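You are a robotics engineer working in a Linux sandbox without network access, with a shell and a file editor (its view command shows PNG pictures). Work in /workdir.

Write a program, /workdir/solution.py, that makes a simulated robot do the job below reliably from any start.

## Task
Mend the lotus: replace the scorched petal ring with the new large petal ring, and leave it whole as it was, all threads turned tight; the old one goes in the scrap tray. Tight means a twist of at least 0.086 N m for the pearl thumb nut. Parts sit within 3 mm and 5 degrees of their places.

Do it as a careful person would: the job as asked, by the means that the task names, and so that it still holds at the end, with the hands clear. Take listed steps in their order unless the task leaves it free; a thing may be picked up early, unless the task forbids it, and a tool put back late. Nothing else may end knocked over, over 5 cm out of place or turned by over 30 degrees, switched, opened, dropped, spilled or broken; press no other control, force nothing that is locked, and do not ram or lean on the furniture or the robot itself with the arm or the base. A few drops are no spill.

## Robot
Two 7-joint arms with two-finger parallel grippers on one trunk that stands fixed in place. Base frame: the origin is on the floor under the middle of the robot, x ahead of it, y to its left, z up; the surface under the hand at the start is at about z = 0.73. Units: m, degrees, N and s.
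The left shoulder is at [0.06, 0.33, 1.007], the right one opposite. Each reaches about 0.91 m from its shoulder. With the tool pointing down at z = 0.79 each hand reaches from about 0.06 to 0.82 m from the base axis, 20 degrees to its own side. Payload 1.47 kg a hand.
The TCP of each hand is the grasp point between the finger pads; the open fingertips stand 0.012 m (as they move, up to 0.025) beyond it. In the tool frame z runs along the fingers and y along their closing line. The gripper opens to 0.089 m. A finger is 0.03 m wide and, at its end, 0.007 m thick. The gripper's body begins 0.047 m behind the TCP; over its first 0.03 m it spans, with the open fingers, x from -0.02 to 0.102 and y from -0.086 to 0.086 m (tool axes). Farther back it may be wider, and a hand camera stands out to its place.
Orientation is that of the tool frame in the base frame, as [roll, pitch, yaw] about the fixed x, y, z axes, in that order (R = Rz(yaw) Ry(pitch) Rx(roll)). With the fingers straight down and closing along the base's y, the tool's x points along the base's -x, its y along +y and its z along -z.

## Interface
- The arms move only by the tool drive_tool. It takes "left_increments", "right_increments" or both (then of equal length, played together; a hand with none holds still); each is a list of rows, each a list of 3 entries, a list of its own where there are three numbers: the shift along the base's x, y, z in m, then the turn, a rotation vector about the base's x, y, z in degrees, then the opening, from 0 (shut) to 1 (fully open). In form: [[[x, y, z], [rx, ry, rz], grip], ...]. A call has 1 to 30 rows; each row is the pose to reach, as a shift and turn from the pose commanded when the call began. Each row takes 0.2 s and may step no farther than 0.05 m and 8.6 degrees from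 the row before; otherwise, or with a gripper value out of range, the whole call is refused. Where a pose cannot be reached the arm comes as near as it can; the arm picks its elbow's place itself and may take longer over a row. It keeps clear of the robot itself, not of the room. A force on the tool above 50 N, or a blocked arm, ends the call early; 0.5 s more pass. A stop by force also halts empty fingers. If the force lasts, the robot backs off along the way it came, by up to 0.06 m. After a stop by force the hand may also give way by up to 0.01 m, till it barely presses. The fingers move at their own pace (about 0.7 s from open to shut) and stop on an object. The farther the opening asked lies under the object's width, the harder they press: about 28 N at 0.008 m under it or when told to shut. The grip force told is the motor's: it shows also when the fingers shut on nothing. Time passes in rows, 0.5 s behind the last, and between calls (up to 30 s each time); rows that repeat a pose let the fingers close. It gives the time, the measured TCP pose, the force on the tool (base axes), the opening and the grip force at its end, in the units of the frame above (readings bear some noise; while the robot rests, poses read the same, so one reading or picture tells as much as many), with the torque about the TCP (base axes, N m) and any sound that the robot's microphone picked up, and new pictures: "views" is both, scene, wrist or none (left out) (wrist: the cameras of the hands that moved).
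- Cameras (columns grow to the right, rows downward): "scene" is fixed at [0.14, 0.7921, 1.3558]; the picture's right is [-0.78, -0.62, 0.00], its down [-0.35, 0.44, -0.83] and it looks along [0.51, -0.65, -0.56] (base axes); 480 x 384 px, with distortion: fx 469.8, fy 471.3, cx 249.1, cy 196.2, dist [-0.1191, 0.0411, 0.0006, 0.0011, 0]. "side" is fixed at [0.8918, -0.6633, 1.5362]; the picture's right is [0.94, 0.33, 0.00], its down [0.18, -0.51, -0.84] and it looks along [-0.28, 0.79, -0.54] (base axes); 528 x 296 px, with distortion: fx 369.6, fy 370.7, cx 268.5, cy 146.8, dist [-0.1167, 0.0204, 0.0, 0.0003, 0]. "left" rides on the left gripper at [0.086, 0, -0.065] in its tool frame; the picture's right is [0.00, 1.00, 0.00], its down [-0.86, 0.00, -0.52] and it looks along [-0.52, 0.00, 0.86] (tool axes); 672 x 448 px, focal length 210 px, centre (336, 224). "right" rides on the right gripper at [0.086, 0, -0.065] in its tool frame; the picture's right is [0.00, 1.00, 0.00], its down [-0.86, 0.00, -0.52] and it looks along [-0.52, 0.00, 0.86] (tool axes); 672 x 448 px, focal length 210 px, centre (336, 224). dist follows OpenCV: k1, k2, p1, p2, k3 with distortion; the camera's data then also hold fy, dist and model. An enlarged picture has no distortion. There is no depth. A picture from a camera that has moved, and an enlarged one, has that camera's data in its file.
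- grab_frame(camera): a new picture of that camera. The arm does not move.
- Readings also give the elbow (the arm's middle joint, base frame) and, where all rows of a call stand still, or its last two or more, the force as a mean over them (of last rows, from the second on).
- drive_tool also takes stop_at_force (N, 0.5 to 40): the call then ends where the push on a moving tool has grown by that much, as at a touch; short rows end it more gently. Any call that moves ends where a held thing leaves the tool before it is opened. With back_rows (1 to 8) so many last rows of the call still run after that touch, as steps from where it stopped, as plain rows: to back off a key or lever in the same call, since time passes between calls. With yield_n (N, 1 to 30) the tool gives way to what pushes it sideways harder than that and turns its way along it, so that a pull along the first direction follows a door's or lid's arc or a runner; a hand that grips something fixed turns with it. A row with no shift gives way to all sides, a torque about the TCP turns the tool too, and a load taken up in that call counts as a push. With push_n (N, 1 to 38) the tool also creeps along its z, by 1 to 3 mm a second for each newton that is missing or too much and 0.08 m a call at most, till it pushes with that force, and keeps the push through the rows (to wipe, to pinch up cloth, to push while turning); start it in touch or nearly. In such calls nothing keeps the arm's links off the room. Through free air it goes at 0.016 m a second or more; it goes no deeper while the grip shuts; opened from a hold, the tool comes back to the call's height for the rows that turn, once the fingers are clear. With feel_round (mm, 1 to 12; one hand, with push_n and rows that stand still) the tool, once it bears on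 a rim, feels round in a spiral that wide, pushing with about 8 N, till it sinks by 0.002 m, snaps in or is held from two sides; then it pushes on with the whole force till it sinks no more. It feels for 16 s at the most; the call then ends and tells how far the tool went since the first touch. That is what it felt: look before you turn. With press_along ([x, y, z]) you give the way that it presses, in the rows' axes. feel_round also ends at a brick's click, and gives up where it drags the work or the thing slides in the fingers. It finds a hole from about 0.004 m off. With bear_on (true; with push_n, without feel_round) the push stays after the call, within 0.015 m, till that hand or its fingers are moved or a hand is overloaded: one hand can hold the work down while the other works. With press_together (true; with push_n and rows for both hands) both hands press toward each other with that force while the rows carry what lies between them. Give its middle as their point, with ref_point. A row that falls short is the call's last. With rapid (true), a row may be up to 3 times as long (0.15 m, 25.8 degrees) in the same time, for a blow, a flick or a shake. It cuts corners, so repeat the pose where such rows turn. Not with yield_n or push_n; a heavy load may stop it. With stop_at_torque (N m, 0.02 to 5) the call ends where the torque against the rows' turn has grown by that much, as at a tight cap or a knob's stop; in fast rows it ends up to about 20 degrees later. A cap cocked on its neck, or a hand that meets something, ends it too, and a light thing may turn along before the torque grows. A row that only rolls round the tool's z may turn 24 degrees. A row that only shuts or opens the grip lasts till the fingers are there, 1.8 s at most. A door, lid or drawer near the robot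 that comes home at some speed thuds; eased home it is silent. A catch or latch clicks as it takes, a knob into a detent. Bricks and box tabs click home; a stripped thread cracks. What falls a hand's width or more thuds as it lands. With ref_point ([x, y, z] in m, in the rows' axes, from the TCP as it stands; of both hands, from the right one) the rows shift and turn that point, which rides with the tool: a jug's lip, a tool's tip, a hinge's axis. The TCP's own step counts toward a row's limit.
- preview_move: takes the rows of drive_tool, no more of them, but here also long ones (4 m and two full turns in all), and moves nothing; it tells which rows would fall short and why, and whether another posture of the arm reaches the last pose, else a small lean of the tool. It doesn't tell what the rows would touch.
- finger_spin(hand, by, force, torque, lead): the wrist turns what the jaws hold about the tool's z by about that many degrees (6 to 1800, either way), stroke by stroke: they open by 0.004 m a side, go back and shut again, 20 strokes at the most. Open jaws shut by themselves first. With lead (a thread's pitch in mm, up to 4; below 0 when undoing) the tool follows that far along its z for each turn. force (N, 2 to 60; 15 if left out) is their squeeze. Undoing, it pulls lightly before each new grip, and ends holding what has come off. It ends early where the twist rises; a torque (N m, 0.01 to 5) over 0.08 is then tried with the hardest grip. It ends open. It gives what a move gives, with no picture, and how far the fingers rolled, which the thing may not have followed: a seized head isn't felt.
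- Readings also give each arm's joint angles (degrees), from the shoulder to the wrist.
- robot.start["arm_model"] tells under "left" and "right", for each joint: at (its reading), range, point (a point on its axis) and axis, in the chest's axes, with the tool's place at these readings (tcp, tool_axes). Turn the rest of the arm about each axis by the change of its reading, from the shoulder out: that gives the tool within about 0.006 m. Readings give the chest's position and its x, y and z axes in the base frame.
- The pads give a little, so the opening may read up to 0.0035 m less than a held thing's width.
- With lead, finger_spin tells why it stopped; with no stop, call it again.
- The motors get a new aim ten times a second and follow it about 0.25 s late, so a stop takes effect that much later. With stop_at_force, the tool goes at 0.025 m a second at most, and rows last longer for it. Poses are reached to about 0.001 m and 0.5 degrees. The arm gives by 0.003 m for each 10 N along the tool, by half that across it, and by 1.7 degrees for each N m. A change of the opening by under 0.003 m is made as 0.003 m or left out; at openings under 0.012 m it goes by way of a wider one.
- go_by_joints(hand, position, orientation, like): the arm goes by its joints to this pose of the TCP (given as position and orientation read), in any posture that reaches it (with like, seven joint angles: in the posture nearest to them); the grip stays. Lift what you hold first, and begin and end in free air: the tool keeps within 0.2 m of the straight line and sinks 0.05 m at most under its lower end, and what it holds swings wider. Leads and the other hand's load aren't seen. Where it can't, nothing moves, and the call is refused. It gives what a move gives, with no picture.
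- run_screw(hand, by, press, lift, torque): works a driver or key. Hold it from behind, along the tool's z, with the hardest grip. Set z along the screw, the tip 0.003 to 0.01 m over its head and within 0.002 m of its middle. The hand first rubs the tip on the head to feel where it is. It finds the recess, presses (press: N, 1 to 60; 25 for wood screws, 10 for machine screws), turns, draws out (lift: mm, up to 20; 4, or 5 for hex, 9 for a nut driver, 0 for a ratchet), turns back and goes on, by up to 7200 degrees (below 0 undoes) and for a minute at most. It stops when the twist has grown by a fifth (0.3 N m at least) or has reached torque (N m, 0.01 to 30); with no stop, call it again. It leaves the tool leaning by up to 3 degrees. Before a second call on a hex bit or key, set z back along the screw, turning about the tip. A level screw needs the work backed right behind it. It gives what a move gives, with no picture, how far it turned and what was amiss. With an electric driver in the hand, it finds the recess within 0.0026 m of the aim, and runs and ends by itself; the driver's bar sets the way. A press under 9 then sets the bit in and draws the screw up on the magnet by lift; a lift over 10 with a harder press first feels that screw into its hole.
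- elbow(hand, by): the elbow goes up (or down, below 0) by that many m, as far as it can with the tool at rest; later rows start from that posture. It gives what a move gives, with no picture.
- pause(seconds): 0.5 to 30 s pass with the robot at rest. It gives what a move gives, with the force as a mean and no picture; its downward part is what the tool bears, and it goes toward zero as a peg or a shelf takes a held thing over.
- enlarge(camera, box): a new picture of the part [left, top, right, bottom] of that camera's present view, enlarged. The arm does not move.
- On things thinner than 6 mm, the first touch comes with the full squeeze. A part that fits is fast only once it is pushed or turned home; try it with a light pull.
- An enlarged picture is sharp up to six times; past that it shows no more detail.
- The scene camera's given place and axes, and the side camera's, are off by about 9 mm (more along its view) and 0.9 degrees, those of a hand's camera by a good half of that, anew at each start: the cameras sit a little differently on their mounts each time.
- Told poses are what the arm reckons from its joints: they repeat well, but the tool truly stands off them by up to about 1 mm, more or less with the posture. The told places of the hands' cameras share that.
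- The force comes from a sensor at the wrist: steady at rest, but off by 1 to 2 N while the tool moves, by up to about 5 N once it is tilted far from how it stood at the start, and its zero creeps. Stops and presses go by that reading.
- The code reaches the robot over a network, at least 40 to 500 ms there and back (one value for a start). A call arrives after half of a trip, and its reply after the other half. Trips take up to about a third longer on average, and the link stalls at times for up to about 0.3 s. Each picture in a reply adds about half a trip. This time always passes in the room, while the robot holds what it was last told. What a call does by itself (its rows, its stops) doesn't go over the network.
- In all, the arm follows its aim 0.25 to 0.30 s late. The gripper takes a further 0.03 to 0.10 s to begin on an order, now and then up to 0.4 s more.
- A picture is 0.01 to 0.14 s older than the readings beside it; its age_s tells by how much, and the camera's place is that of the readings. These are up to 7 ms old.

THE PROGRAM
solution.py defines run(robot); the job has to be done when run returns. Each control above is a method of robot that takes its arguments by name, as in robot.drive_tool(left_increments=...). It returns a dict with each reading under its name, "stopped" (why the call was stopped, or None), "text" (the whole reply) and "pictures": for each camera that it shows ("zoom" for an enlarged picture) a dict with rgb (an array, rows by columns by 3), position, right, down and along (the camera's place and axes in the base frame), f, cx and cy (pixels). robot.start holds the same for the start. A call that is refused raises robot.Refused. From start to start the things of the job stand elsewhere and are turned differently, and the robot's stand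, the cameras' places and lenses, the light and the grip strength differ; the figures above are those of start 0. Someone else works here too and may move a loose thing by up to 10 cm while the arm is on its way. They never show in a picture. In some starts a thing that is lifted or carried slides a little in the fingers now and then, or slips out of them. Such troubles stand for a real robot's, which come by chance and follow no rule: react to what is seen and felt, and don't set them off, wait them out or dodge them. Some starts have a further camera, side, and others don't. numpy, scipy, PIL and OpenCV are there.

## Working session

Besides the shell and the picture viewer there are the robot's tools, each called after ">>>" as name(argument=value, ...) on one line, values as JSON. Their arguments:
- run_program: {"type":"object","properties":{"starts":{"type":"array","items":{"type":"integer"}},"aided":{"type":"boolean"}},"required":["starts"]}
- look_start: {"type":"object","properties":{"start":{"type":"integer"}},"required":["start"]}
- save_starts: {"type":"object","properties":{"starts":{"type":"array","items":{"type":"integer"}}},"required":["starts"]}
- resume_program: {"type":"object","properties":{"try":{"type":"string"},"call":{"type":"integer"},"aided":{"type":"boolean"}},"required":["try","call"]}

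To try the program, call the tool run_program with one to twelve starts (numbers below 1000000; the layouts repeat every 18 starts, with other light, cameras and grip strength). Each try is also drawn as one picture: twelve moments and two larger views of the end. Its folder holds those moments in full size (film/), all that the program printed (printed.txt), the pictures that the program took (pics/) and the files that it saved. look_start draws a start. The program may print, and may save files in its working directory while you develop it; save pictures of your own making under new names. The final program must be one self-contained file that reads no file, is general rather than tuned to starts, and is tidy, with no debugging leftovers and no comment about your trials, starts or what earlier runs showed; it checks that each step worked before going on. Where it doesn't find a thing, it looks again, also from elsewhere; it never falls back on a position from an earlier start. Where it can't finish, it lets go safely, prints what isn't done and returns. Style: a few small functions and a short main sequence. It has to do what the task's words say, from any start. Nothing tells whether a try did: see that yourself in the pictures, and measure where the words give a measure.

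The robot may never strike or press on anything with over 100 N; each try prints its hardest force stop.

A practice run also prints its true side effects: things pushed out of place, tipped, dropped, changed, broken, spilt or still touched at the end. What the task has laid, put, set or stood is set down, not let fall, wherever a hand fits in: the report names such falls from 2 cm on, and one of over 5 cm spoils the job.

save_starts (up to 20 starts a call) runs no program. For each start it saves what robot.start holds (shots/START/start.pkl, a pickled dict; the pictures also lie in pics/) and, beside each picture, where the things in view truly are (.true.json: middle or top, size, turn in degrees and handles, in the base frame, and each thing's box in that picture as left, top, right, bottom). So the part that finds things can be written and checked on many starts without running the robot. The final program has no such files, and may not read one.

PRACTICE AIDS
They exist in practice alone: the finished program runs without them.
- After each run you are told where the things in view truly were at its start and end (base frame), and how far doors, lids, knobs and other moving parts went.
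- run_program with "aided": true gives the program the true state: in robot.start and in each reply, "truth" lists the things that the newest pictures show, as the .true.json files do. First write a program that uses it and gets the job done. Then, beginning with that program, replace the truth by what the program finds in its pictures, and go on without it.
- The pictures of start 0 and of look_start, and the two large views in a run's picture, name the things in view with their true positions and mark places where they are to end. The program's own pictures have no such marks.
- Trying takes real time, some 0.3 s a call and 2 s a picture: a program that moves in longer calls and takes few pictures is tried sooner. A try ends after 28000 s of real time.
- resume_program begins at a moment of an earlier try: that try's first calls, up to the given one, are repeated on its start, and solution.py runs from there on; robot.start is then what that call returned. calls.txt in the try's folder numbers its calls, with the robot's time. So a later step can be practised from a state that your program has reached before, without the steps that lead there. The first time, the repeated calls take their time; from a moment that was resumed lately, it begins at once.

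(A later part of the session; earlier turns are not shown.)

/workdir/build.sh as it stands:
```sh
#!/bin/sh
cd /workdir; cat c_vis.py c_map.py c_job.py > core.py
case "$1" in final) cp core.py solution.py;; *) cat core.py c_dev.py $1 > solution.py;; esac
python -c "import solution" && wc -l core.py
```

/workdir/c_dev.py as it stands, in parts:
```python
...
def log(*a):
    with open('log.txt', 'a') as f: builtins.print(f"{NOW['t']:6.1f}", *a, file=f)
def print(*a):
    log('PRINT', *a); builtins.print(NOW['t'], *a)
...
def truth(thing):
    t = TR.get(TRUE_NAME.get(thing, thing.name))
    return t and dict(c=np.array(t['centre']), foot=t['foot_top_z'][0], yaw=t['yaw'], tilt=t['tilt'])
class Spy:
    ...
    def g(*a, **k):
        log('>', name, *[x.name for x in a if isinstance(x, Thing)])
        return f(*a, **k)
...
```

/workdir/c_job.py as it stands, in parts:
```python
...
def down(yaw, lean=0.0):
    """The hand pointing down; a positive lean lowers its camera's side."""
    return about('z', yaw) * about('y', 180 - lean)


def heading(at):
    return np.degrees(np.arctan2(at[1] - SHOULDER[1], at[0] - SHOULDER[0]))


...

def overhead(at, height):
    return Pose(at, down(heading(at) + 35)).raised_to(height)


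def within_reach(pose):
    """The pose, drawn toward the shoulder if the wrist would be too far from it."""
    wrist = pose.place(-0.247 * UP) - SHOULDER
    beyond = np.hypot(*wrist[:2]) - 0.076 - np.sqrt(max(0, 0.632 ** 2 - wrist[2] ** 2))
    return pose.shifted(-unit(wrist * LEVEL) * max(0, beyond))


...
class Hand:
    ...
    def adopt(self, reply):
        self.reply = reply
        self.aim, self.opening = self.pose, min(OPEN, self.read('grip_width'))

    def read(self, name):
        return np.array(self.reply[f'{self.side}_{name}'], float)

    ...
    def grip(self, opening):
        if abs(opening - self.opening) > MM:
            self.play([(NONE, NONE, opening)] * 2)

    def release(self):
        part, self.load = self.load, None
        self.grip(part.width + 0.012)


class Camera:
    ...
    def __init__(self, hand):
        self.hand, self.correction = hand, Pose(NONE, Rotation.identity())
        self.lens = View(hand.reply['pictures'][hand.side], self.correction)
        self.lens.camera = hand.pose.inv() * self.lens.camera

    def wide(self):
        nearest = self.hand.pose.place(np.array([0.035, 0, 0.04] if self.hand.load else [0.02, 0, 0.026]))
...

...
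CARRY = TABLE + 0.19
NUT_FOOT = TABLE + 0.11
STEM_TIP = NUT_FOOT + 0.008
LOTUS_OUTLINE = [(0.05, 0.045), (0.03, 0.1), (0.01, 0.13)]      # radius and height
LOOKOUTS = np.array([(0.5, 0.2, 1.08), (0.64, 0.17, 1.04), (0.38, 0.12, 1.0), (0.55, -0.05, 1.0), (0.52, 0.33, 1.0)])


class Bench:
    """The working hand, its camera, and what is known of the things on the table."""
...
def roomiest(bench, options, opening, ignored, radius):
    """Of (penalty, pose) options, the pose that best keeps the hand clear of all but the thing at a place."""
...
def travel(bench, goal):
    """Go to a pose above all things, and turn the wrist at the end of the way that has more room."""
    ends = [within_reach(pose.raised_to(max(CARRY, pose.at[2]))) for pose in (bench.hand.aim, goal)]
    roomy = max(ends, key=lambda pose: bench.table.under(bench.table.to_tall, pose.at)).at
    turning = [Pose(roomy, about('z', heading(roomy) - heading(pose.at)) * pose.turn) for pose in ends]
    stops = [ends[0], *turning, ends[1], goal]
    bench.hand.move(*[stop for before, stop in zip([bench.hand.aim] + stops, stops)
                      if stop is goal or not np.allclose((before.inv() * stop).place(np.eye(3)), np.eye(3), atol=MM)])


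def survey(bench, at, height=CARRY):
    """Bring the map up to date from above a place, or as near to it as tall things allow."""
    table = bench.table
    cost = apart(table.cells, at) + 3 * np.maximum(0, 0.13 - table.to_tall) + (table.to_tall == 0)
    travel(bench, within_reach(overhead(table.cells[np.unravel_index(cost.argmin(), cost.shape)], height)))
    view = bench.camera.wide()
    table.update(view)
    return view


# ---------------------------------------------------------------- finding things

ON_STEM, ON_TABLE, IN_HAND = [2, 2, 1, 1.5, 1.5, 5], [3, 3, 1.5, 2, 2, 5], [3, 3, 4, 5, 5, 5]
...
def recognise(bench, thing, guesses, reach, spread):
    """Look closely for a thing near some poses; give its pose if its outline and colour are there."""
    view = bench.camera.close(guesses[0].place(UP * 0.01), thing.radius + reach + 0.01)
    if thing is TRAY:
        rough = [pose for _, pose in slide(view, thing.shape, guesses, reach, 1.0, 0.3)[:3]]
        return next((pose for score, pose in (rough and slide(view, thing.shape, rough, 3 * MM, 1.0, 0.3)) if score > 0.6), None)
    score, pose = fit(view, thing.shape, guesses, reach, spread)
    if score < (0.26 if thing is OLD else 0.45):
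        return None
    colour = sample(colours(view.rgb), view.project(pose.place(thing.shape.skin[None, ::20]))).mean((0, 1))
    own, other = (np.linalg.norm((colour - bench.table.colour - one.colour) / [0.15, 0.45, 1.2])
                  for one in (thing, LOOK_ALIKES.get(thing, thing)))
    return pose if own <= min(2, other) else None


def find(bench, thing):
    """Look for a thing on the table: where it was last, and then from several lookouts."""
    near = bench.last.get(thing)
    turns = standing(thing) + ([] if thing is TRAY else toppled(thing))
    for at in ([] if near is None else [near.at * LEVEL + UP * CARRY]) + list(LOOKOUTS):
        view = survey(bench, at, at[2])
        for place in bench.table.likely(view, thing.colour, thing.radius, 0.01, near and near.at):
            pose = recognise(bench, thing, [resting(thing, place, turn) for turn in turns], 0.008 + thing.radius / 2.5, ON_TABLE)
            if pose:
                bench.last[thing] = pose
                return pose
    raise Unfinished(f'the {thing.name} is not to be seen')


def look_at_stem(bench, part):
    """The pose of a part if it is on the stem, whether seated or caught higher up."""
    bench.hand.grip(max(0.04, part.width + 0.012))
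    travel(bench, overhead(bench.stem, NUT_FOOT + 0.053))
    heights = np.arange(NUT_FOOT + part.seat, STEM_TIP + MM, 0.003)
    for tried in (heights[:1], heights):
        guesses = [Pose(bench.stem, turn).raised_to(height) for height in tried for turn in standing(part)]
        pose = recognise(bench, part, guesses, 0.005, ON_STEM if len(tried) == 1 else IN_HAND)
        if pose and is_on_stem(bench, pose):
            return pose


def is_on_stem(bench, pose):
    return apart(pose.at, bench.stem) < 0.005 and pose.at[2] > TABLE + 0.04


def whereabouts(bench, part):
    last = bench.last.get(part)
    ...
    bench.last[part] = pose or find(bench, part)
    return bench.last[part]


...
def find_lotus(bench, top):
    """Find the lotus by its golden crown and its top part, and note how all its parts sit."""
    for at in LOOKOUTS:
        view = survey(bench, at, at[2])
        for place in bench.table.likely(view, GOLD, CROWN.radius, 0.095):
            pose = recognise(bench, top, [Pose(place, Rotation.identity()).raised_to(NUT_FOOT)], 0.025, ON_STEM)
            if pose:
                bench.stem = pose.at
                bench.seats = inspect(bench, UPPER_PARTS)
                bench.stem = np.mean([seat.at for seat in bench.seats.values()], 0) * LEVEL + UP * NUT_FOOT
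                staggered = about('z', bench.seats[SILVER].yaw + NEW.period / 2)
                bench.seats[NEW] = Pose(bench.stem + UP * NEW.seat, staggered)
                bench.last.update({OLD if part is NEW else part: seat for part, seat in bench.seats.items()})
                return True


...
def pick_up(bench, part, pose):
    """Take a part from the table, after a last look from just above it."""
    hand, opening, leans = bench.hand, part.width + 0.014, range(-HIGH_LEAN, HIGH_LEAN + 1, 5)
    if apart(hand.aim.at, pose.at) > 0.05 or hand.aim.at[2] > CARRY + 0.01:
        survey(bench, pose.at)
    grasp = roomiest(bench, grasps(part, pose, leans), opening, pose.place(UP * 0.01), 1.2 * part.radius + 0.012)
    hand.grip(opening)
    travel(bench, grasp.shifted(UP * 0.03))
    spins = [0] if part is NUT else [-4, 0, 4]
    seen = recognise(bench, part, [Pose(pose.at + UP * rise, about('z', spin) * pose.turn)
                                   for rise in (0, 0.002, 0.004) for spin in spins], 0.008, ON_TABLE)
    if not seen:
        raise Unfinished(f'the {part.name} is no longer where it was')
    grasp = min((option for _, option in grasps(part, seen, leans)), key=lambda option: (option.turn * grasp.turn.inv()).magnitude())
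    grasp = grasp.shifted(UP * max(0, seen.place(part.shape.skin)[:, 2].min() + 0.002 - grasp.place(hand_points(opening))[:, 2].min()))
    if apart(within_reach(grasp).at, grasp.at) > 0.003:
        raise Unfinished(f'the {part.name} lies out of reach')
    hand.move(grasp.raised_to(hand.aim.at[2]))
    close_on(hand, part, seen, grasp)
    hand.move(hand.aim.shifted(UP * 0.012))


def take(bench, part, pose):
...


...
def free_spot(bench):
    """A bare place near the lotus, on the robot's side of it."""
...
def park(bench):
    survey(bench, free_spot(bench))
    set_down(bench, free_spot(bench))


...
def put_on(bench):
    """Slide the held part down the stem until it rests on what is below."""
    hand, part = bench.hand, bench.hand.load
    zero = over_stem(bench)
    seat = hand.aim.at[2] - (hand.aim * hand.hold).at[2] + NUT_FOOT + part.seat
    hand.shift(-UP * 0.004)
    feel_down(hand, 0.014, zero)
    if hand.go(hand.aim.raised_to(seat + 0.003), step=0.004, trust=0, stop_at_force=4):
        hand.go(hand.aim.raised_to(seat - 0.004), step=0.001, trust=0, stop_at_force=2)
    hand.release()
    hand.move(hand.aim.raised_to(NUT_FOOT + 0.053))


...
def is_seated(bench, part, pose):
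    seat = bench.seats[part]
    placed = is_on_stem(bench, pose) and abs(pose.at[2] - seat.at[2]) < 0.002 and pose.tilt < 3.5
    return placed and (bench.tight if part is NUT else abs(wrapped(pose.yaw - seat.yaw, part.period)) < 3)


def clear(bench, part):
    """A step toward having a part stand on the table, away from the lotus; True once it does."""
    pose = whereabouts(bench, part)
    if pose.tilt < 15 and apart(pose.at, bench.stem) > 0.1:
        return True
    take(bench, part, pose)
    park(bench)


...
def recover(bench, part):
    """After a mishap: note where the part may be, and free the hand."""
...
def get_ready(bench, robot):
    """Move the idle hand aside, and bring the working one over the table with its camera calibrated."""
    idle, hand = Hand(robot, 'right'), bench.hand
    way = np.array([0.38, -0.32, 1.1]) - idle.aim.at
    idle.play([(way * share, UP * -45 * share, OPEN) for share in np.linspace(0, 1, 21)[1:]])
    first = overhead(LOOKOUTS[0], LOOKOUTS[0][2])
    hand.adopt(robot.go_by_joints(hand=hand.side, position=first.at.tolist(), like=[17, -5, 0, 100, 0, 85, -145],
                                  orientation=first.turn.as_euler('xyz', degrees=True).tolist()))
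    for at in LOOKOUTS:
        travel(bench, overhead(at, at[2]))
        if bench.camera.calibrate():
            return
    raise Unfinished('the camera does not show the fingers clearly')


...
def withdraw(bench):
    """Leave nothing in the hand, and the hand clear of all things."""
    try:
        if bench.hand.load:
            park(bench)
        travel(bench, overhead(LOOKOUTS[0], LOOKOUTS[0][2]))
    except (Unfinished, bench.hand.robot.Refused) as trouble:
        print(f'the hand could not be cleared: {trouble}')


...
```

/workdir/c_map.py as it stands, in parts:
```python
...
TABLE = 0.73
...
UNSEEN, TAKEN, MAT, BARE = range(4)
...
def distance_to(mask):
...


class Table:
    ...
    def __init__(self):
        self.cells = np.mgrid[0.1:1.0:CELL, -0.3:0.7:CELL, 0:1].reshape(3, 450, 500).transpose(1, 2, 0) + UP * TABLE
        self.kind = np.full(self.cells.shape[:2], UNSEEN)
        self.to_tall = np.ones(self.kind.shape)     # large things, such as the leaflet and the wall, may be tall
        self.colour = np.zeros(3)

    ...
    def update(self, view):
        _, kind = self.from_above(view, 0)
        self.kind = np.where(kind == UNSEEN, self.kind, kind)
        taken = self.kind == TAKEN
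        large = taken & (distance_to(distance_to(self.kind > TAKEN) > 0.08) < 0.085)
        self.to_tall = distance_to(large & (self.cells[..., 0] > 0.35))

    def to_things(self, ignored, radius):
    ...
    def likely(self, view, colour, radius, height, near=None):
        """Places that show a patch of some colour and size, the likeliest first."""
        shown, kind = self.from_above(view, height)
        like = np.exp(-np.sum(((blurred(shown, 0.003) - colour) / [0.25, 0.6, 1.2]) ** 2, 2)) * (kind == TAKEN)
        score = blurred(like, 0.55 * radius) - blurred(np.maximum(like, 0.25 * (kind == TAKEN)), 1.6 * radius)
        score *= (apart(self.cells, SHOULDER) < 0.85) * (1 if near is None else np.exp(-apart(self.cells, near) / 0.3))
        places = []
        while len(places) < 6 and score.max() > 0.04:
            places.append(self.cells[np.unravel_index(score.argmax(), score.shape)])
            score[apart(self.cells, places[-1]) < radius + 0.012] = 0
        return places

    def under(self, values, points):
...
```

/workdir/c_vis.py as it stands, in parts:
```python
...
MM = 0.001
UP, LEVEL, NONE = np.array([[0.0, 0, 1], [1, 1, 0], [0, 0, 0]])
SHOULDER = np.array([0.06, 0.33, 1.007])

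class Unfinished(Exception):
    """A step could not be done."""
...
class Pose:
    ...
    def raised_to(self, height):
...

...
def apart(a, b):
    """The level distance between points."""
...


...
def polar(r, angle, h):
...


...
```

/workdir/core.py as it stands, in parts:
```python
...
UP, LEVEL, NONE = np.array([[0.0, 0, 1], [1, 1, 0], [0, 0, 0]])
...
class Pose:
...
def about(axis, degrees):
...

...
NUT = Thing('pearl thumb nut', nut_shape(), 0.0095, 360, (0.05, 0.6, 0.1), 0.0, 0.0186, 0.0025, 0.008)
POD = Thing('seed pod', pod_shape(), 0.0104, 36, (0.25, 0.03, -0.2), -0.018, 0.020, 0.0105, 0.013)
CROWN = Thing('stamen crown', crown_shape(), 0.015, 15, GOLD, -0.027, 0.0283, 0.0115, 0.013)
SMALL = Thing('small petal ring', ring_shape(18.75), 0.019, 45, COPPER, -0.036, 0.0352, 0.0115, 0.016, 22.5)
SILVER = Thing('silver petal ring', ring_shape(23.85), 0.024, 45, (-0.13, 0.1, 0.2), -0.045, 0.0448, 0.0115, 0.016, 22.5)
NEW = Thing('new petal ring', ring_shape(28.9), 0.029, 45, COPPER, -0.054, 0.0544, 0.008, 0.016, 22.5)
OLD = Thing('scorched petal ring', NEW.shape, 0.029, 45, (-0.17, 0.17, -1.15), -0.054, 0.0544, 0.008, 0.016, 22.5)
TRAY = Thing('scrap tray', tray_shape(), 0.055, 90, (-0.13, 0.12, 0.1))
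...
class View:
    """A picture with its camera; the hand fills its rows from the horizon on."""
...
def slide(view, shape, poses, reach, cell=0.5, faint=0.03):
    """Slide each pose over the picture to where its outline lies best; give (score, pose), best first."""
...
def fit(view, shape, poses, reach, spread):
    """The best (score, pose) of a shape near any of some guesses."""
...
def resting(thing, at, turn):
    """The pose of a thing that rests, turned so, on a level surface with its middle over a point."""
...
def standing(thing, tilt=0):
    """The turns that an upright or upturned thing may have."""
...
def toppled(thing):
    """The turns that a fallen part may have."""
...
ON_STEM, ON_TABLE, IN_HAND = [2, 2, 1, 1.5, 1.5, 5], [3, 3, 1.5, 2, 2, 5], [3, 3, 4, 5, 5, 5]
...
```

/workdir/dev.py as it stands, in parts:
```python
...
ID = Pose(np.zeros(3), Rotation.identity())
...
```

```bash
cd /workdir && export OMP_NUM_THREADS=1 OPENBLAS_NUM_THREADS=1 && cat > d2.py <<'E'
import pickle, glob, time, numpy as np, cv2
from PIL import Image
from core import *
from dev import draw, sheet, ID
cv2.setNumThreads(1)
BYNAME={t.name:t for t in (NUT,POD,CROWN,SMALL,SILVER,NEW,OLD,TRAY)}
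TRUE_NAME = {POD: 'jade seed pod', CROWN: 'gilt stamen crown', NEW: 'large petal ring'}
def P(t): return Pose(np.array(t[0]),Rotation.from_quat(t[1]))
def load(run):
    L=pickle.load(open(run+'/log.pkl','rb'))
    for e in L: e['run']=run
    return L
def view(e):
    c=P(e['cam']); M=c.turn.as_matrix()
    v=View(dict(rgb=np.array(Image.open(f"{e['run']}/{e['name']}.png").convert('RGB')),f=e['f'],cx=e['centre'][0]+.5,cy=e['centre'][1]+.5,position=c.at,right=M[:,0],down=M[:,1],along=M[:,2]),ID)
    v.horizon=e['horizon']; return v
def tp(e,th):
    t=e['truth'][TRUE_NAME.get(th,th.name)]
    return Pose(np.array([*t['centre'][:2],t['foot_top_z'][0]]),about('z',t['yaw']))
def show(p): return 'None' if p is None else f"({p.at[0]*1000:.1f} {p.at[1]*1000:.1f} {p.at[2]*1000:.1f} y{p.yaw:.1f} t{p.tilt:.1f})"
E
cat > n1.py <<'E'
from d2 import *
for run,k in (('runs/014_start0',50),('runs/014_start0',56),('runs/014_start3',47),('runs/014_start3',53),('runs/014_start6',34)):
    e=load(run)[k]; v=view(e); t=tp(e,OLD); g=P(e['guess'])
    print(k,'true',show(t),'guess',show(g))
    print('  at true',*[(round(s,2),show(p)) for s,p in [fit(v,OLD.shape,[t],.004,ON_TABLE)]])
    for dz in (0,.004):
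        r=slide(v,OLD.shape,[resting(OLD,g.at+UP*dz,x) for x in standing(OLD)+toppled(OLD)],.0196)
        print('  ',dz,*[(round(s,2),show(p)) for s,p in r[:3]])
E
python n1.py
```

```text
50 true (711.0 108.0 734.0 y-98.0 t0.0) guess (684.0 102.0 730.0 y-0.0 t0.0)
  at true (np.float64(0.35), '(713.0 108.2 731.6 y-97.8 t0.2)')
   0 (0.22, '(707.8 109.4 730.0 y26.3 t0.0)') (0.22, '(708.2 107.3 730.0 y33.8 t0.0)') (0.21, '(707.8 109.4 730.0 y30.1 t0.0)')
   0.004 (0.27, '(707.9 109.4 734.0 y41.3 t0.0)') (0.27, '(708.3 107.4 734.0 y37.6 t0.0)') (0.26, '(707.9 109.4 734.0 y33.8 t0.0)')
56 true (711.0 108.0 734.0 y-98.0 t0.0) guess (714.0 106.0 730.0 y-0.0 t0.0)
  at true (np.float64(0.26), '(712.0 107.0 732.4 y-98.0 t0.7)')
   0 (0.42, '(713.1 106.9 730.0 y37.6 t0.0)') (0.38, '(713.1 106.9 730.0 y33.8 t0.0)') (0.36, '(713.4 105.9 730.0 y41.3 t0.0)')
   0.004 (0.41, '(710.4 107.4 734.0 y37.6 t0.0)') (0.37, '(710.2 107.9 734.0 y33.8 t0.0)') (0.35, '(710.7 106.5 734.0 y41.3 t0.0)')
47 true (767.0 100.0 734.0 y-173.0 t0.0) guess (740.0 90.0 730.0 y-0.0 t0.0)
  at true (np.float64(0.23), '(767.2 99.3 732.7 y-173.4 t1.0)')
   0 (0.22, '(763.0 98.8 730.0 y18.8 t0.0)') (0.21, '(760.0 101.9 730.0 y-0.0 t0.0)') (0.21, '(763.4 97.8 730.0 y22.6 t0.0)')
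   0.004 (0.23, '(761.5 99.6 734.0 y7.5 t0.0)') (0.22, '(760.4 100.9 734.0 y3.8 t0.0)') (0.22, '(759.6 99.3 734.0 y18.8 t0.0)')
53 true (767.0 100.0 734.0 y-173.0 t0.0) guess (768.0 100.0 730.0 y-0.0 t0.0)
  at true (np.float64(0.37), '(768.2 99.3 731.1 y-173.1 t0.2)')
   0 (0.45, '(768.7 99.6 730.0 y7.5 t0.0)') (0.38, '(768.7 99.6 730.0 y3.8 t0.0)') (0.35, '(768.5 98.6 730.0 y11.3 t0.0)')
   0.004 (0.43, '(766.2 100.1 734.0 y7.5 t0.0)') (0.37, '(766.2 100.1 734.0 y3.8 t0.0)') (0.33, '(765.3 102.5 734.0 y-0.0 t0.0)')
34 true (695.0 25.0 734.0 y7.0 t0.0) guess (696.0 24.0 730.0 y-0.0 t0.0)
  at true (np.float64(0.42), '(694.2 24.9 732.3 y7.5 t0.3)')
   0 (0.52, '(694.8 24.8 730.0 y7.5 t0.0)') (0.41, '(694.7 25.3 730.0 y3.8 t0.0)') (0.41, '(694.9 24.3 730.0 y11.3 t0.0)')
   0.004 (0.5, '(692.7 24.5 734.0 y7.5 t0.0)') (0.4, '(692.6 25.0 734.0 y3.8 t0.0)') (0.39, '(692.7 24.5 734.0 y11.3 t0.0)')
```

```bash
cd /workdir && python - <<'E'
s=open('c_map.py').read()
s=s.replace('''        taken = self.kind == TAKEN
        large = taken & (distance_to(distance_to(self.kind > TAKEN) > 0.08) < 0.085)
        self.to_tall = distance_to(large & (self.cells[..., 0] > 0.35))
''','''        self.large = (self.kind == TAKEN) & (distance_to(distance_to(self.kind > TAKEN) > 0.08) < 0.085)
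        self.to_tall = distance_to(self.large & (self.cells[..., 0] > 0.35))
''')
s=s.replace('''        self.to_tall = np.ones(self.kind.shape)     # large things, such as the leaflet and the wall, may be tall
''','''        self.large = np.zeros(self.kind.shape, bool)    # such as the floor, or the leaflet and the wall, which are tall
        self.to_tall = np.ones(self.kind.shape)
''')
s=s.replace('''        score *= (apart(self.cells, SHOULDER) < 0.85) * (1 if near is None else np.exp(-apart(self.cells, near) / 0.3))
''','''        score *= (apart(self.cells, SHOULDER) < 0.85) * ~self.large
        if near is not None:
            score *= np.exp(-apart(self.cells, near) / 0.3)
''')
open('c_map.py','w').write(s)

s=open('c_job.py').read()
a=s.index("def survey("); b=s.index("# ---------------------------------------------------------------- finding things")
s=s[:a]+'''def vantage(bench, at):
    """A pose that points the hand, and with it the camera, at a place on the table."""
    options = [(lean, Pose(at * LEVEL + UP * TABLE, down(yaw, lean)) * Pose(UP * (TABLE - CARRY) / np.cos(np.radians(lean)), UNTURNED))
               for yaw in range(0, 360, 15) for lean in (0, 10, 20, 30)]
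    return roomiest(bench, options, bench.hand.opening, at, 0)


def survey(bench, pose):
    """Bring the map up to date from a pose."""
    travel(bench, pose)
    view = bench.camera.wide()
    bench.table.update(view)
    return view


'''+s[b:]
s=s.replace('''def overhead(at, height):
    return Pose(at, down(heading(at) + 35)).raised_to(height)
''','''def overhead(x, y, z, twisted=35):
    at = np.array([x, y, z])
    return Pose(at, down(heading(at) + twisted))
''')
s=s.replace('''LOOKOUTS = np.array([(0.5, 0.2, 1.08), (0.64, 0.17, 1.04), (0.38, 0.12, 1.0), (0.55, -0.05, 1.0), (0.52, 0.33, 1.0)])
''','''LOOKOUTS = [overhead(0.52, 0.2, 1.08, 22), overhead(0.64, 0.17, 1.04, 22), overhead(0.38, 0.12, 1.0),
            overhead(0.6, 0.1, 0.98, 180), overhead(0.55, -0.05, 1.0), overhead(0.52, 0.33, 1.0)]
''')
s=s.replace("STEM_TIP = NUT_FOOT + 0.008\n","STEM_TIP = NUT_FOOT + 0.008\nOVER_LOTUS = NUT_FOOT + 0.053\n")
s=s.replace("hand.aim.raised_to(NUT_FOOT + 0.053)","hand.aim.raised_to(OVER_LOTUS)")
a=s.index("def find(bench"); b=s.index("def is_on_stem")
s=s[:a]+'''def find(bench, thing):
    """Look for a thing on the table: where it was last, and then from several lookouts."""
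    last = [bench.last[thing].at * LEVEL + UP * TABLE] if thing in bench.last else []
    turns = standing(thing) + ([] if thing is TRAY else toppled(thing))
    for lookout in [vantage(bench, place) for place in last] + LOOKOUTS:
        view = survey(bench, lookout)
        for place in last + bench.table.likely(view, thing.colour, thing.radius, 0.01, *last):
            pose = recognise(bench, thing, [resting(thing, place, turn) for turn in turns], 0.008 + thing.radius / 2, ON_TABLE)
            if pose:
                bench.last[thing] = pose
                return pose
    raise Unfinished(f'the {thing.name} is not to be seen')


def look_at_stem(bench, part):
    """The pose of a part if it is on the stem, whether seated or caught higher up."""
    bench.hand.grip(max(0.04, part.width + 0.012))
    heights = np.arange(NUT_FOOT + part.seat, STEM_TIP + MM, 0.003)
    for twisted, tried, spread in ((35, heights[:1], ON_STEM), (35, heights, IN_HAND), (95, heights, IN_HAND)):
        travel(bench, overhead(*bench.stem[:2], OVER_LOTUS, twisted))
        guesses = [Pose(bench.stem, turn).raised_to(height) for height in tried for turn in standing(part)]
        pose = recognise(bench, part, guesses, 0.005, spread)
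        if pose and is_on_stem(bench, pose):
            return pose


'''+s[b:]
s=s.replace("travel(bench, overhead(bench.stem, NUT_FOOT + 0.053))","travel(bench, overhead(*bench.stem[:2], OVER_LOTUS))")
s=s.replace('''    for at in LOOKOUTS:
        view = survey(bench, at, at[2])
''','''    for lookout in LOOKOUTS:
        view = survey(bench, lookout)
''')
s=s.replace('''    if apart(hand.aim.at, pose.at) > 0.05 or hand.aim.at[2] > CARRY + 0.01:
        survey(bench, pose.at)
''','''    survey(bench, vantage(bench, pose.at))
''')
s=s.replace("    survey(bench, free_spot(bench))\n","    survey(bench, vantage(bench, free_spot(bench)))\n")
s=s.replace('''    first = overhead(LOOKOUTS[0], LOOKOUTS[0][2])
    hand.adopt(robot.go_by_joints(hand=hand.side, position=first.at.tolist(), like=[17, -5, 0, 100, 0, 85, -145],
                                  orientation=first.turn.as_euler('xyz', degrees=True).tolist()))
    for at in LOOKOUTS:
        travel(bench, overhead(at, at[2]))
''','''    hand.adopt(robot.go_by_joints(hand=hand.side, position=LOOKOUTS[0].at.tolist(), like=[17, -5, 0, 100, 0, 85, -155],
                                  orientation=LOOKOUTS[0].turn.as_euler('xyz', degrees=True).tolist()))
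    for lookout in LOOKOUTS:
        travel(bench, lookout)
''')
s=s.replace("travel(bench, overhead(LOOKOUTS[0], LOOKOUTS[0][2]))","travel(bench, LOOKOUTS[0])")
s=s.replace("Pose(NONE, Rotation.identity())","Pose(NONE, UNTURNED)").replace("Rotation.identity()","UNTURNED")
s=s.replace("0.26 if thing is OLD","0.2 if thing is OLD")
s=s.replace("part.period)) < 3)","part.period)) < 2.5)")
s=s.replace('''    if pose.tilt < 15 and apart(pose.at, bench.stem) > 0.1:
''','''    around = bench.table.under(bench.table.kind, pose.at + polar(part.radius + 0.02, range(0, 360, 20), 0))
    if pose.tilt < 15 and apart(pose.at, bench.stem) > 0.1 and np.mean(around > TAKEN) > 0.7:
''')
# no detour by the carrying height when the goal is straight above or below
s=s.replace('''    ends = [within_reach(pose.raised_to(max(CARRY, pose.at[2]))) for pose in (bench.hand.aim, goal)]
''','''    start = bench.hand.aim
    height = OVER_LOTUS if apart(start.at, goal.at) < 0.01 and not bench.hand.load else CARRY
    ends = [within_reach(pose.raised_to(max(height, pose.at[2]))) for pose in (start, goal)]
''')
s=s.replace("zip([bench.hand.aim] + stops, stops)","zip([start] + stops, stops)")
open('c_job.py','w').write(s)
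s=open('c_vis.py').read()
s=s.replace("SHOULDER = np.array","UNTURNED = Rotation.identity()\nSHOULDER = np.array")
open('c_vis.py','w').write(s)
E
cat > x_drop.py <<'E'


def MAIN(robot):
    rng = np.random.default_rng(int(abs(robot.start['left_position'][0] * 1e4 + robot.start['left_position'][1] * 1e7)) + SEED)
    bench = Bench(robot); hand = bench.hand
    get_ready(bench, robot)
    insist(find_lotus, bench, NUT)
    def drop(part):
        spot = free_spot(bench)
        kind = rng.choice(['lean', 'lean', 'flat'])
        if kind == 'lean':
            travel(bench, Pose(spot, down(heading(spot) + 90, -rng.uniform(35, 60))).raised_to(TABLE + rng.uniform(0.08, 0.16)))
        else:
            travel(bench, overhead(*(bench.stem + (spot - bench.stem) * rng.uniform(0.25, 1))[:2], CARRY))
        hand.release(); robot.pause(seconds=2)
        log('DROP', part.name, kind)
    for part in (NUT, POD, CROWN, SMALL, SILVER, NEW, OLD):
        try:
            take(bench, part, whereabouts(bench, part))
            drop(part)
            insist(scrap if part is OLD else clear, bench, part)
            log('RESULT', part.name, 'ok', truth(part))
        except Unfinished as e:
            print('RESULT', part.name, 'FAILED', e)
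            if hand.load: hand.release()
    withdraw(bench)
SEED = 0
E
sed -i 's/for _ in range(10):\n        try/X/' c_job.py
cat >> x_drop.py <<'E'
def insist(step, bench, part):
    for _ in range(6):
        try:
            if bench.hand.load: park(bench)
            if step(bench, part): return
        except Unfinished as mishap:
            log('MISHAP', mishap)
            if 'not to be seen' in str(mishap): raise
            if not bench.hand.load: recover(bench, part)
    raise Unfinished('too many tries')
E
./build.sh x_drop.py
```

```text
1132 core.py
```

>>> run_program(starts=[1,2,4,5,7,8,9,10], aided=true)

```text
start 1: the program ran to its end; ended at 822 s after 390 calls; force stops 0; side effects: lotus small on the floor; picture: runs/015_start1/film.png
truly, at the start (base frame, m): large petal ring middle [0.592, 0.103, 0.739], turned -9.0 degrees; silver petal ring middle [0.698, 0.08, 0.804], turned -67.0 degrees; small petal ring middle [0.698, 0.08, 0.813], turned -90.0 degrees; gilt stamen crown middle [0.698, 0.08, 0.822], turned -67.0 degrees; jade seed pod middle [0.698, 0.08, 0.831], turned -90.0 degrees; pearl thumb nut middle [0.698, 0.08, 0.851], turned -90.0 degrees; scorched petal ring middle [0.698, 0.08, 0.795], turned -90.0 degrees; scrap dish top [0.665, -0.042, 0.734], turned -79.0 degrees
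truly, at the end (base frame, m): large petal ring middle [0.561, 0.149, 0.739], turned -14.0 degrees; silver petal ring middle [0.514, 0.006, 0.739], turned -80.0 degrees; small petal ring middle [0.443, 0.098, 0.009], turned 23.0 degrees; gilt stamen crown middle [0.482, 0.074, 0.739], turned 70.0 degrees; jade seed pod middle [0.558, -0.025, 0.739], turned -15.0 degrees; pearl thumb nut middle [0.547, 0.025, 0.741], turned -67.0 degrees; scorched petal ring middle [0.663, -0.042, 0.743], turned -68.0 degrees; scrap dish top [0.665, -0.042, 0.734], turned -79.0 degrees; scrap tray middle [0.665, -0.042, 0.742], turned -79.0 degrees
655.2 RESULT small petal ring FAILED the small petal ring is not to be seen
737.7 RESULT new petal ring FAILED the new petal ring is no longer where it was

start 2: the program ran to its end; ended at 934 s after 450 calls; force stops 0; side effects: none; picture: runs/015_start2/film.png
truly, at the start (base frame, m): large petal ring middle [0.766, 0.169, 0.741], turned -164.0 degrees; silver petal ring middle [0.648, 0.08, 0.804], turned -67.0 degrees; small petal ring middle [0.648, 0.08, 0.813], turned -90.0 degrees; gilt stamen crown middle [0.648, 0.08, 0.822], turned -67.0 degrees; jade seed pod middle [0.648, 0.08, 0.831], turned -90.0 degrees; pearl thumb nut middle [0.648, 0.08, 0.851], turned -90.0 degrees; scorched petal ring middle [0.648, 0.08, 0.795], turned -90.0 degrees; scrap dish top [0.577, -0.038, 0.734], turned -69.0 degrees; long roller middle [0.625, -0.241, 0.761], turned -180.0 degrees; scrap tray middle [0.577, -0.038, 0.742], turned -69.0 degrees; roller rest middle [0.66, -0.24, 0.746], turned -90.0 degrees; short roller middle [0.697, -0.23, 0.761], turned -180.0 degrees
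truly, at the end (base frame, m): large petal ring middle [0.473, 0.054, 0.747], turned -153.0 degrees; silver petal ring middle [0.558, -0.083, 0.739], turned -53.0 degrees; small petal ring middle [0.518, -0.02, 0.739], turned 38.0 degrees; gilt stamen crown middle [0.516, 0.108, 0.739], turned 0.0 degrees; jade seed pod middle [0.479, 0.043, 0.739], turned -154.0 degrees; pearl thumb nut middle [0.136, 0.166, 0.054], turned -40.0 degrees; scorched petal ring middle [0.369, -0.009, 0.743], turned -173.0 degrees; scrap dish top [0.37, -0.009, 0.734], turned -90.0 degrees; long roller middle [0.625, -0.241, 0.761], turned -180.0 degrees; scrap tray middle [0.37, -0.009, 0.742], turned -90.0 degrees
319.7 RESULT pearl thumb nut FAILED the pearl thumb nut is not to be seen
829.7 RESULT new petal ring FAILED the new petal ring is not to be seen

start 4: the program ran to its end; ended at 709 s after 398 calls; force stops 0; side effects: lotus scorched was dropped, not set down; picture: runs/015_start4/film.png
truly, at the start (base frame, m): large petal ring middle [0.588, 0.265, 0.741], turned -158.0 degrees; silver petal ring middle [0.598, 0.08, 0.804], turned -67.0 degrees; small petal ring middle [0.598, 0.08, 0.813], turned -90.0 degrees; gilt stamen crown middle [0.598, 0.08, 0.822], turned -67.0 degrees; jade seed pod middle [0.598, 0.08, 0.831], turned -90.0 degrees; pearl thumb nut middle [0.598, 0.08, 0.851], turned -90.0 degrees; scorched petal ring middle [0.598, 0.08, 0.795], turned -90.0 degrees; scrap dish top [0.699, 0.036, 0.734], turned 174.0 degrees; long roller middle [0.575, -0.241, 0.761], turned -180.0 degrees; short roller middle [0.647, -0.23, 0.761], turned -180.0 degrees
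truly, at the end (base frame, m): 
149.8 RESULT pearl thumb nut FAILED the pearl thumb nut slipped out of the fingers
305.3 RESULT seed pod FAILED too many tries
324.6 RESULT stamen crown FAILED the hand was held up on its way
426.0 RESULT silver petal ring FAILED the hand was held up on its way
448.6 RESULT new petal ring FAILED the fingers met something on the way to the new petal ring
704.6 RESULT scorched petal ring FAILED too many tries

start 5: the program ran to its end; ended at 470 s after 254 calls; force stops 0; side effects: none; picture: runs/015_start5/film.png
truly, at the start (base frame, m): large petal ring middle [0.622, 0.213, 0.741], turned -22.0 degrees; silver petal ring middle [0.648, 0.08, 0.804], turned -67.0 degrees; small petal ring middle [0.648, 0.08, 0.813], turned -90.0 degrees; gilt stamen crown middle [0.648, 0.08, 0.822], turned -67.0 degrees; jade seed pod middle [0.648, 0.08, 0.831], turned -90.0 degrees; pearl thumb nut middle [0.648, 0.08, 0.851], turned -90.0 degrees; scorched petal ring middle [0.648, 0.08, 0.795], turned -90.0 degrees; scrap dish top [0.694, -0.072, 0.734], turned -94.0 degrees; long roller middle [0.625, -0.241, 0.761], turned -180.0 degrees; roller rest middle [0.66, -0.24, 0.746], turned -90.0 degrees; short roller middle [0.697, -0.23, 0.761], turned -180.0 degrees; scrap tray middle [0.694, -0.072, 0.742], turned -94.0 degrees
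truly, at the end (base frame, m): large petal ring middle [0.438, 0.056, 0.739], turned -112.0 degrees; silver petal ring middle [0.45, 0.121, 0.739], turned -67.0 degrees; small petal ring middle [0.438, -0.058, 0.739], turned -68.0 degrees; gilt stamen crown middle [0.517, 0.134, 0.739], turned -62.0 degrees; jade seed pod middle [0.561, 0.004, 0.739], turned -87.0 degrees; pearl thumb nut middle [0.52, 0.057, 0.741], turned 163.0 degrees; scorched petal ring middle [0.693, -0.072, 0.743], turned -127.0 degrees; scrap dish top [0.694, -0.072, 0.734], turned -94.0 degrees; long roller middle [0.625, -0.241, 0.761], turned -180.0 degrees

start 7: the program ran to its end; ended at 804 s after 397 calls; force stops 0; side effects: lotus small on the floor; picture: runs/015_start7/film.png
truly, at the start (base frame, m): large petal ring middle [0.524, 0.281, 0.741], turned 83.0 degrees; silver petal ring middle [0.548, 0.13, 0.804], turned -67.0 degrees; small petal ring middle [0.548, 0.13, 0.813], turned -90.0 degrees; gilt stamen crown middle [0.548, 0.13, 0.822], turned -67.0 degrees; jade seed pod middle [0.548, 0.13, 0.831], turned -90.0 degrees; pearl thumb nut middle [0.548, 0.13, 0.851], turned -90.0 degrees; scorched petal ring middle [0.548, 0.13, 0.795], turned -90.0 degrees; scrap dish top [0.495, -0.004, 0.734], turned -54.0 degrees; scrap tray middle [0.495, -0.004, 0.742], turned -54.0 degrees; long roller middle [0.525, -0.191, 0.761], turned -180.0 degrees; short roller middle [0.597, -0.18, 0.761], turned -180.0 degrees; roller rest middle [0.56, -0.19, 0.746], turned -90.0 degrees
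truly, at the end (base frame, m): large petal ring middle [0.304, -0.031, 0.739], turned 108.0 degrees; silver petal ring middle [0.348, 0.124, 0.739], turned 158.0 degrees; small petal ring middle [-0.046, 0.416, 0.009], turned -56.0 degrees; gilt stamen crown middle [0.406, 0.259, 0.739], turned -54.0 degrees; jade seed pod middle [0.411, 0.078, 0.739], turned -48.0 degrees; pearl thumb nut middle [0.42, 0.157, 0.741], turned -57.0 degrees; scorched petal ring middle [0.494, -0.004, 0.743], turned -157.0 degrees; scrap dish top [0.495, -0.004, 0.734], turned -54.0 degrees; long roller middle [0.525, -0.191, 0.761], turned -180.0 degrees; scrap tray middle [0.495, -0.004, 0.742], turned -54.0 degrees; roller rest middle [0.56, -0.19, 0.746], turned -90.0 degrees; short roller middle [0.597, -0.18, 0.761], turned -180.0 degrees; lotus leaflet middle [0.868, 0.191, 0.863], turned -91.0 degrees
616.4 RESULT small petal ring FAILED the small petal ring is not to be seen

start 8: the program ran to its end; ended at 952 s after 483 calls; force stops 0; side effects: none; picture: runs/015_start8/film.png
truly, at the start (base frame, m): large petal ring middle [0.607, 0.254, 0.741], turned 22.0 degrees; silver petal ring middle [0.548, 0.08, 0.804], turned -67.0 degrees; small petal ring middle [0.548, 0.08, 0.813], turned -90.0 degrees; gilt stamen crown middle [0.548, 0.08, 0.822], turned -67.0 degrees; jade seed pod middle [0.548, 0.08, 0.831], turned -90.0 degrees; pearl thumb nut middle [0.548, 0.08, 0.851], turned -90.0 degrees; scorched petal ring middle [0.548, 0.08, 0.795], turned -90.0 degrees; scrap dish top [0.466, -0.036, 0.734], turned -95.0 degrees; long roller middle [0.525, -0.241, 0.761], turned -180.0 degrees; scrap tray middle [0.466, -0.036, 0.742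], turned -95.0 degrees; short roller middle [0.597, -0.23, 0.761], turned -180.0 degrees; roller rest middle [0.56, -0.24, 0.746], turned -90.0 degrees; bronze bearing middle [0.683, -0.17, 0.739], turned -90.0 degrees; white nylon saddle middle [0.683, -0.24, 0.749], turned -90.0 degrees; black pressure block middle [0.683, -0.31, 0.739], turned -90.0 degrees
truly, at the end (base frame, m): 
457.4 RESULT pearl thumb nut FAILED too many tries
575.6 RESULT seed pod FAILED too many tries

start 9: the program ran to its end; ended at 1445 s after 512 calls; force stops 2, the hardest at 50 N; side effects: lotus stamens on the floor; lotus pod on the floor; picture: runs/015_start9/film.png
truly, at the start (base frame, m): large petal ring middle [0.436, 0.133, 0.739], turned -58.0 degrees; silver petal ring middle [0.548, 0.13, 0.804], turned -67.0 degrees; small petal ring middle [0.548, 0.13, 0.813], turned -90.0 degrees; gilt stamen crown middle [0.548, 0.13, 0.822], turned -67.0 degrees; jade seed pod middle [0.548, 0.13, 0.831], turned -90.0 degrees; pearl thumb nut middle [0.548, 0.13, 0.851], turned -90.0 degrees; scorched petal ring middle [0.548, 0.13, 0.795], turned -90.0 degrees; scrap dish top [0.679, 0.116, 0.734], turned 113.0 degrees; long roller middle [0.525, -0.191, 0.761], turned -180.0 degrees; short roller middle [0.597, -0.18, 0.761], turned -180.0 degrees; roller rest middle [0.56, -0.19, 0.746], turned -90.0 degrees; bronze bearing middle [0.683, -0.12, 0.739], turned -90.0 degrees; white nylon saddle middle [0.683, -0.19, 0.749], turned -90.0 degrees
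truly, at the end (base frame, m): 
420.2 RESULT pearl thumb nut FAILED too many tries
523.1 RESULT seed pod FAILED the seed pod is not to be seen
925.7 RESULT stamen crown FAILED the stamen crown is not to be seen
1195.3 RESULT new petal ring FAILED too many tries
1440.3 RESULT scorched petal ring FAILED too many tries

start 10: the program ran to its end; ended at 819 s after 384 calls; force stops 0; side effects: none; picture: runs/015_start10/film.png
truly, at the start (base frame, m): large petal ring middle [0.708, 0.135, 0.739], turned 0.0 degrees; silver petal ring middle [0.598, 0.08, 0.804], turned -67.0 degrees; small petal ring middle [0.598, 0.08, 0.813], turned -90.0 degrees; gilt stamen crown middle [0.598, 0.08, 0.822], turned -67.0 degrees; jade seed pod middle [0.598, 0.08, 0.831], turned -90.0 degrees; pearl thumb nut middle [0.598, 0.08, 0.851], turned -90.0 degrees; scorched petal ring middle [0.598, 0.08, 0.795], turned -90.0 degrees; scrap dish top [0.493, 0.01, 0.734], turned -87.0 degrees; scrap tray middle [0.493, 0.01, 0.742], turned -87.0 degrees; long roller middle [0.575, -0.241, 0.761], turned -180.0 degrees; short roller middle [0.647, -0.23, 0.761], turned -180.0 degrees; roller rest middle [0.61, -0.24, 0.746], turned -90.0 degrees
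truly, at the end (base frame, m): large petal ring middle [0.337, 0.033, 0.739], turned 5.0 degrees; silver petal ring middle [0.323, -0.02, 0.739], turned 178.0 degrees; small petal ring middle [0.492, 0.222, 0.739], turned -178.0 degrees; gilt stamen crown middle [0.463, 0.144, 0.739], turned -50.0 degrees; jade seed pod middle [0.459, 0.071, 0.739], turned 81.0 degrees; pearl thumb nut middle [0.264, 0.193, 0.739], turned -57.0 degrees; scorched petal ring middle [0.495, 0.007, 0.743], turned -113.0 degrees; scrap dish top [0.496, 0.007, 0.734], turned -88.0 degrees; scrap tray middle [0.496, 0.007, 0.742], turned -88.0 degrees; long roller middle [0.575, -0.241, 0.761], turned -180.0 degrees; roller rest middle [0.61, -0.24, 0.746], turned -90.0 degrees; short roller middle [0.647, -0.23, 0.761], turned -180.0 degrees
331.1 RESULT pearl thumb nut FAILED the pearl thumb nut is not to be seen
572.6 RESULT seed pod FAILED too many tries
595.6 RESULT stamen crown FAILED the stamen crown slipped out of the fingers
```

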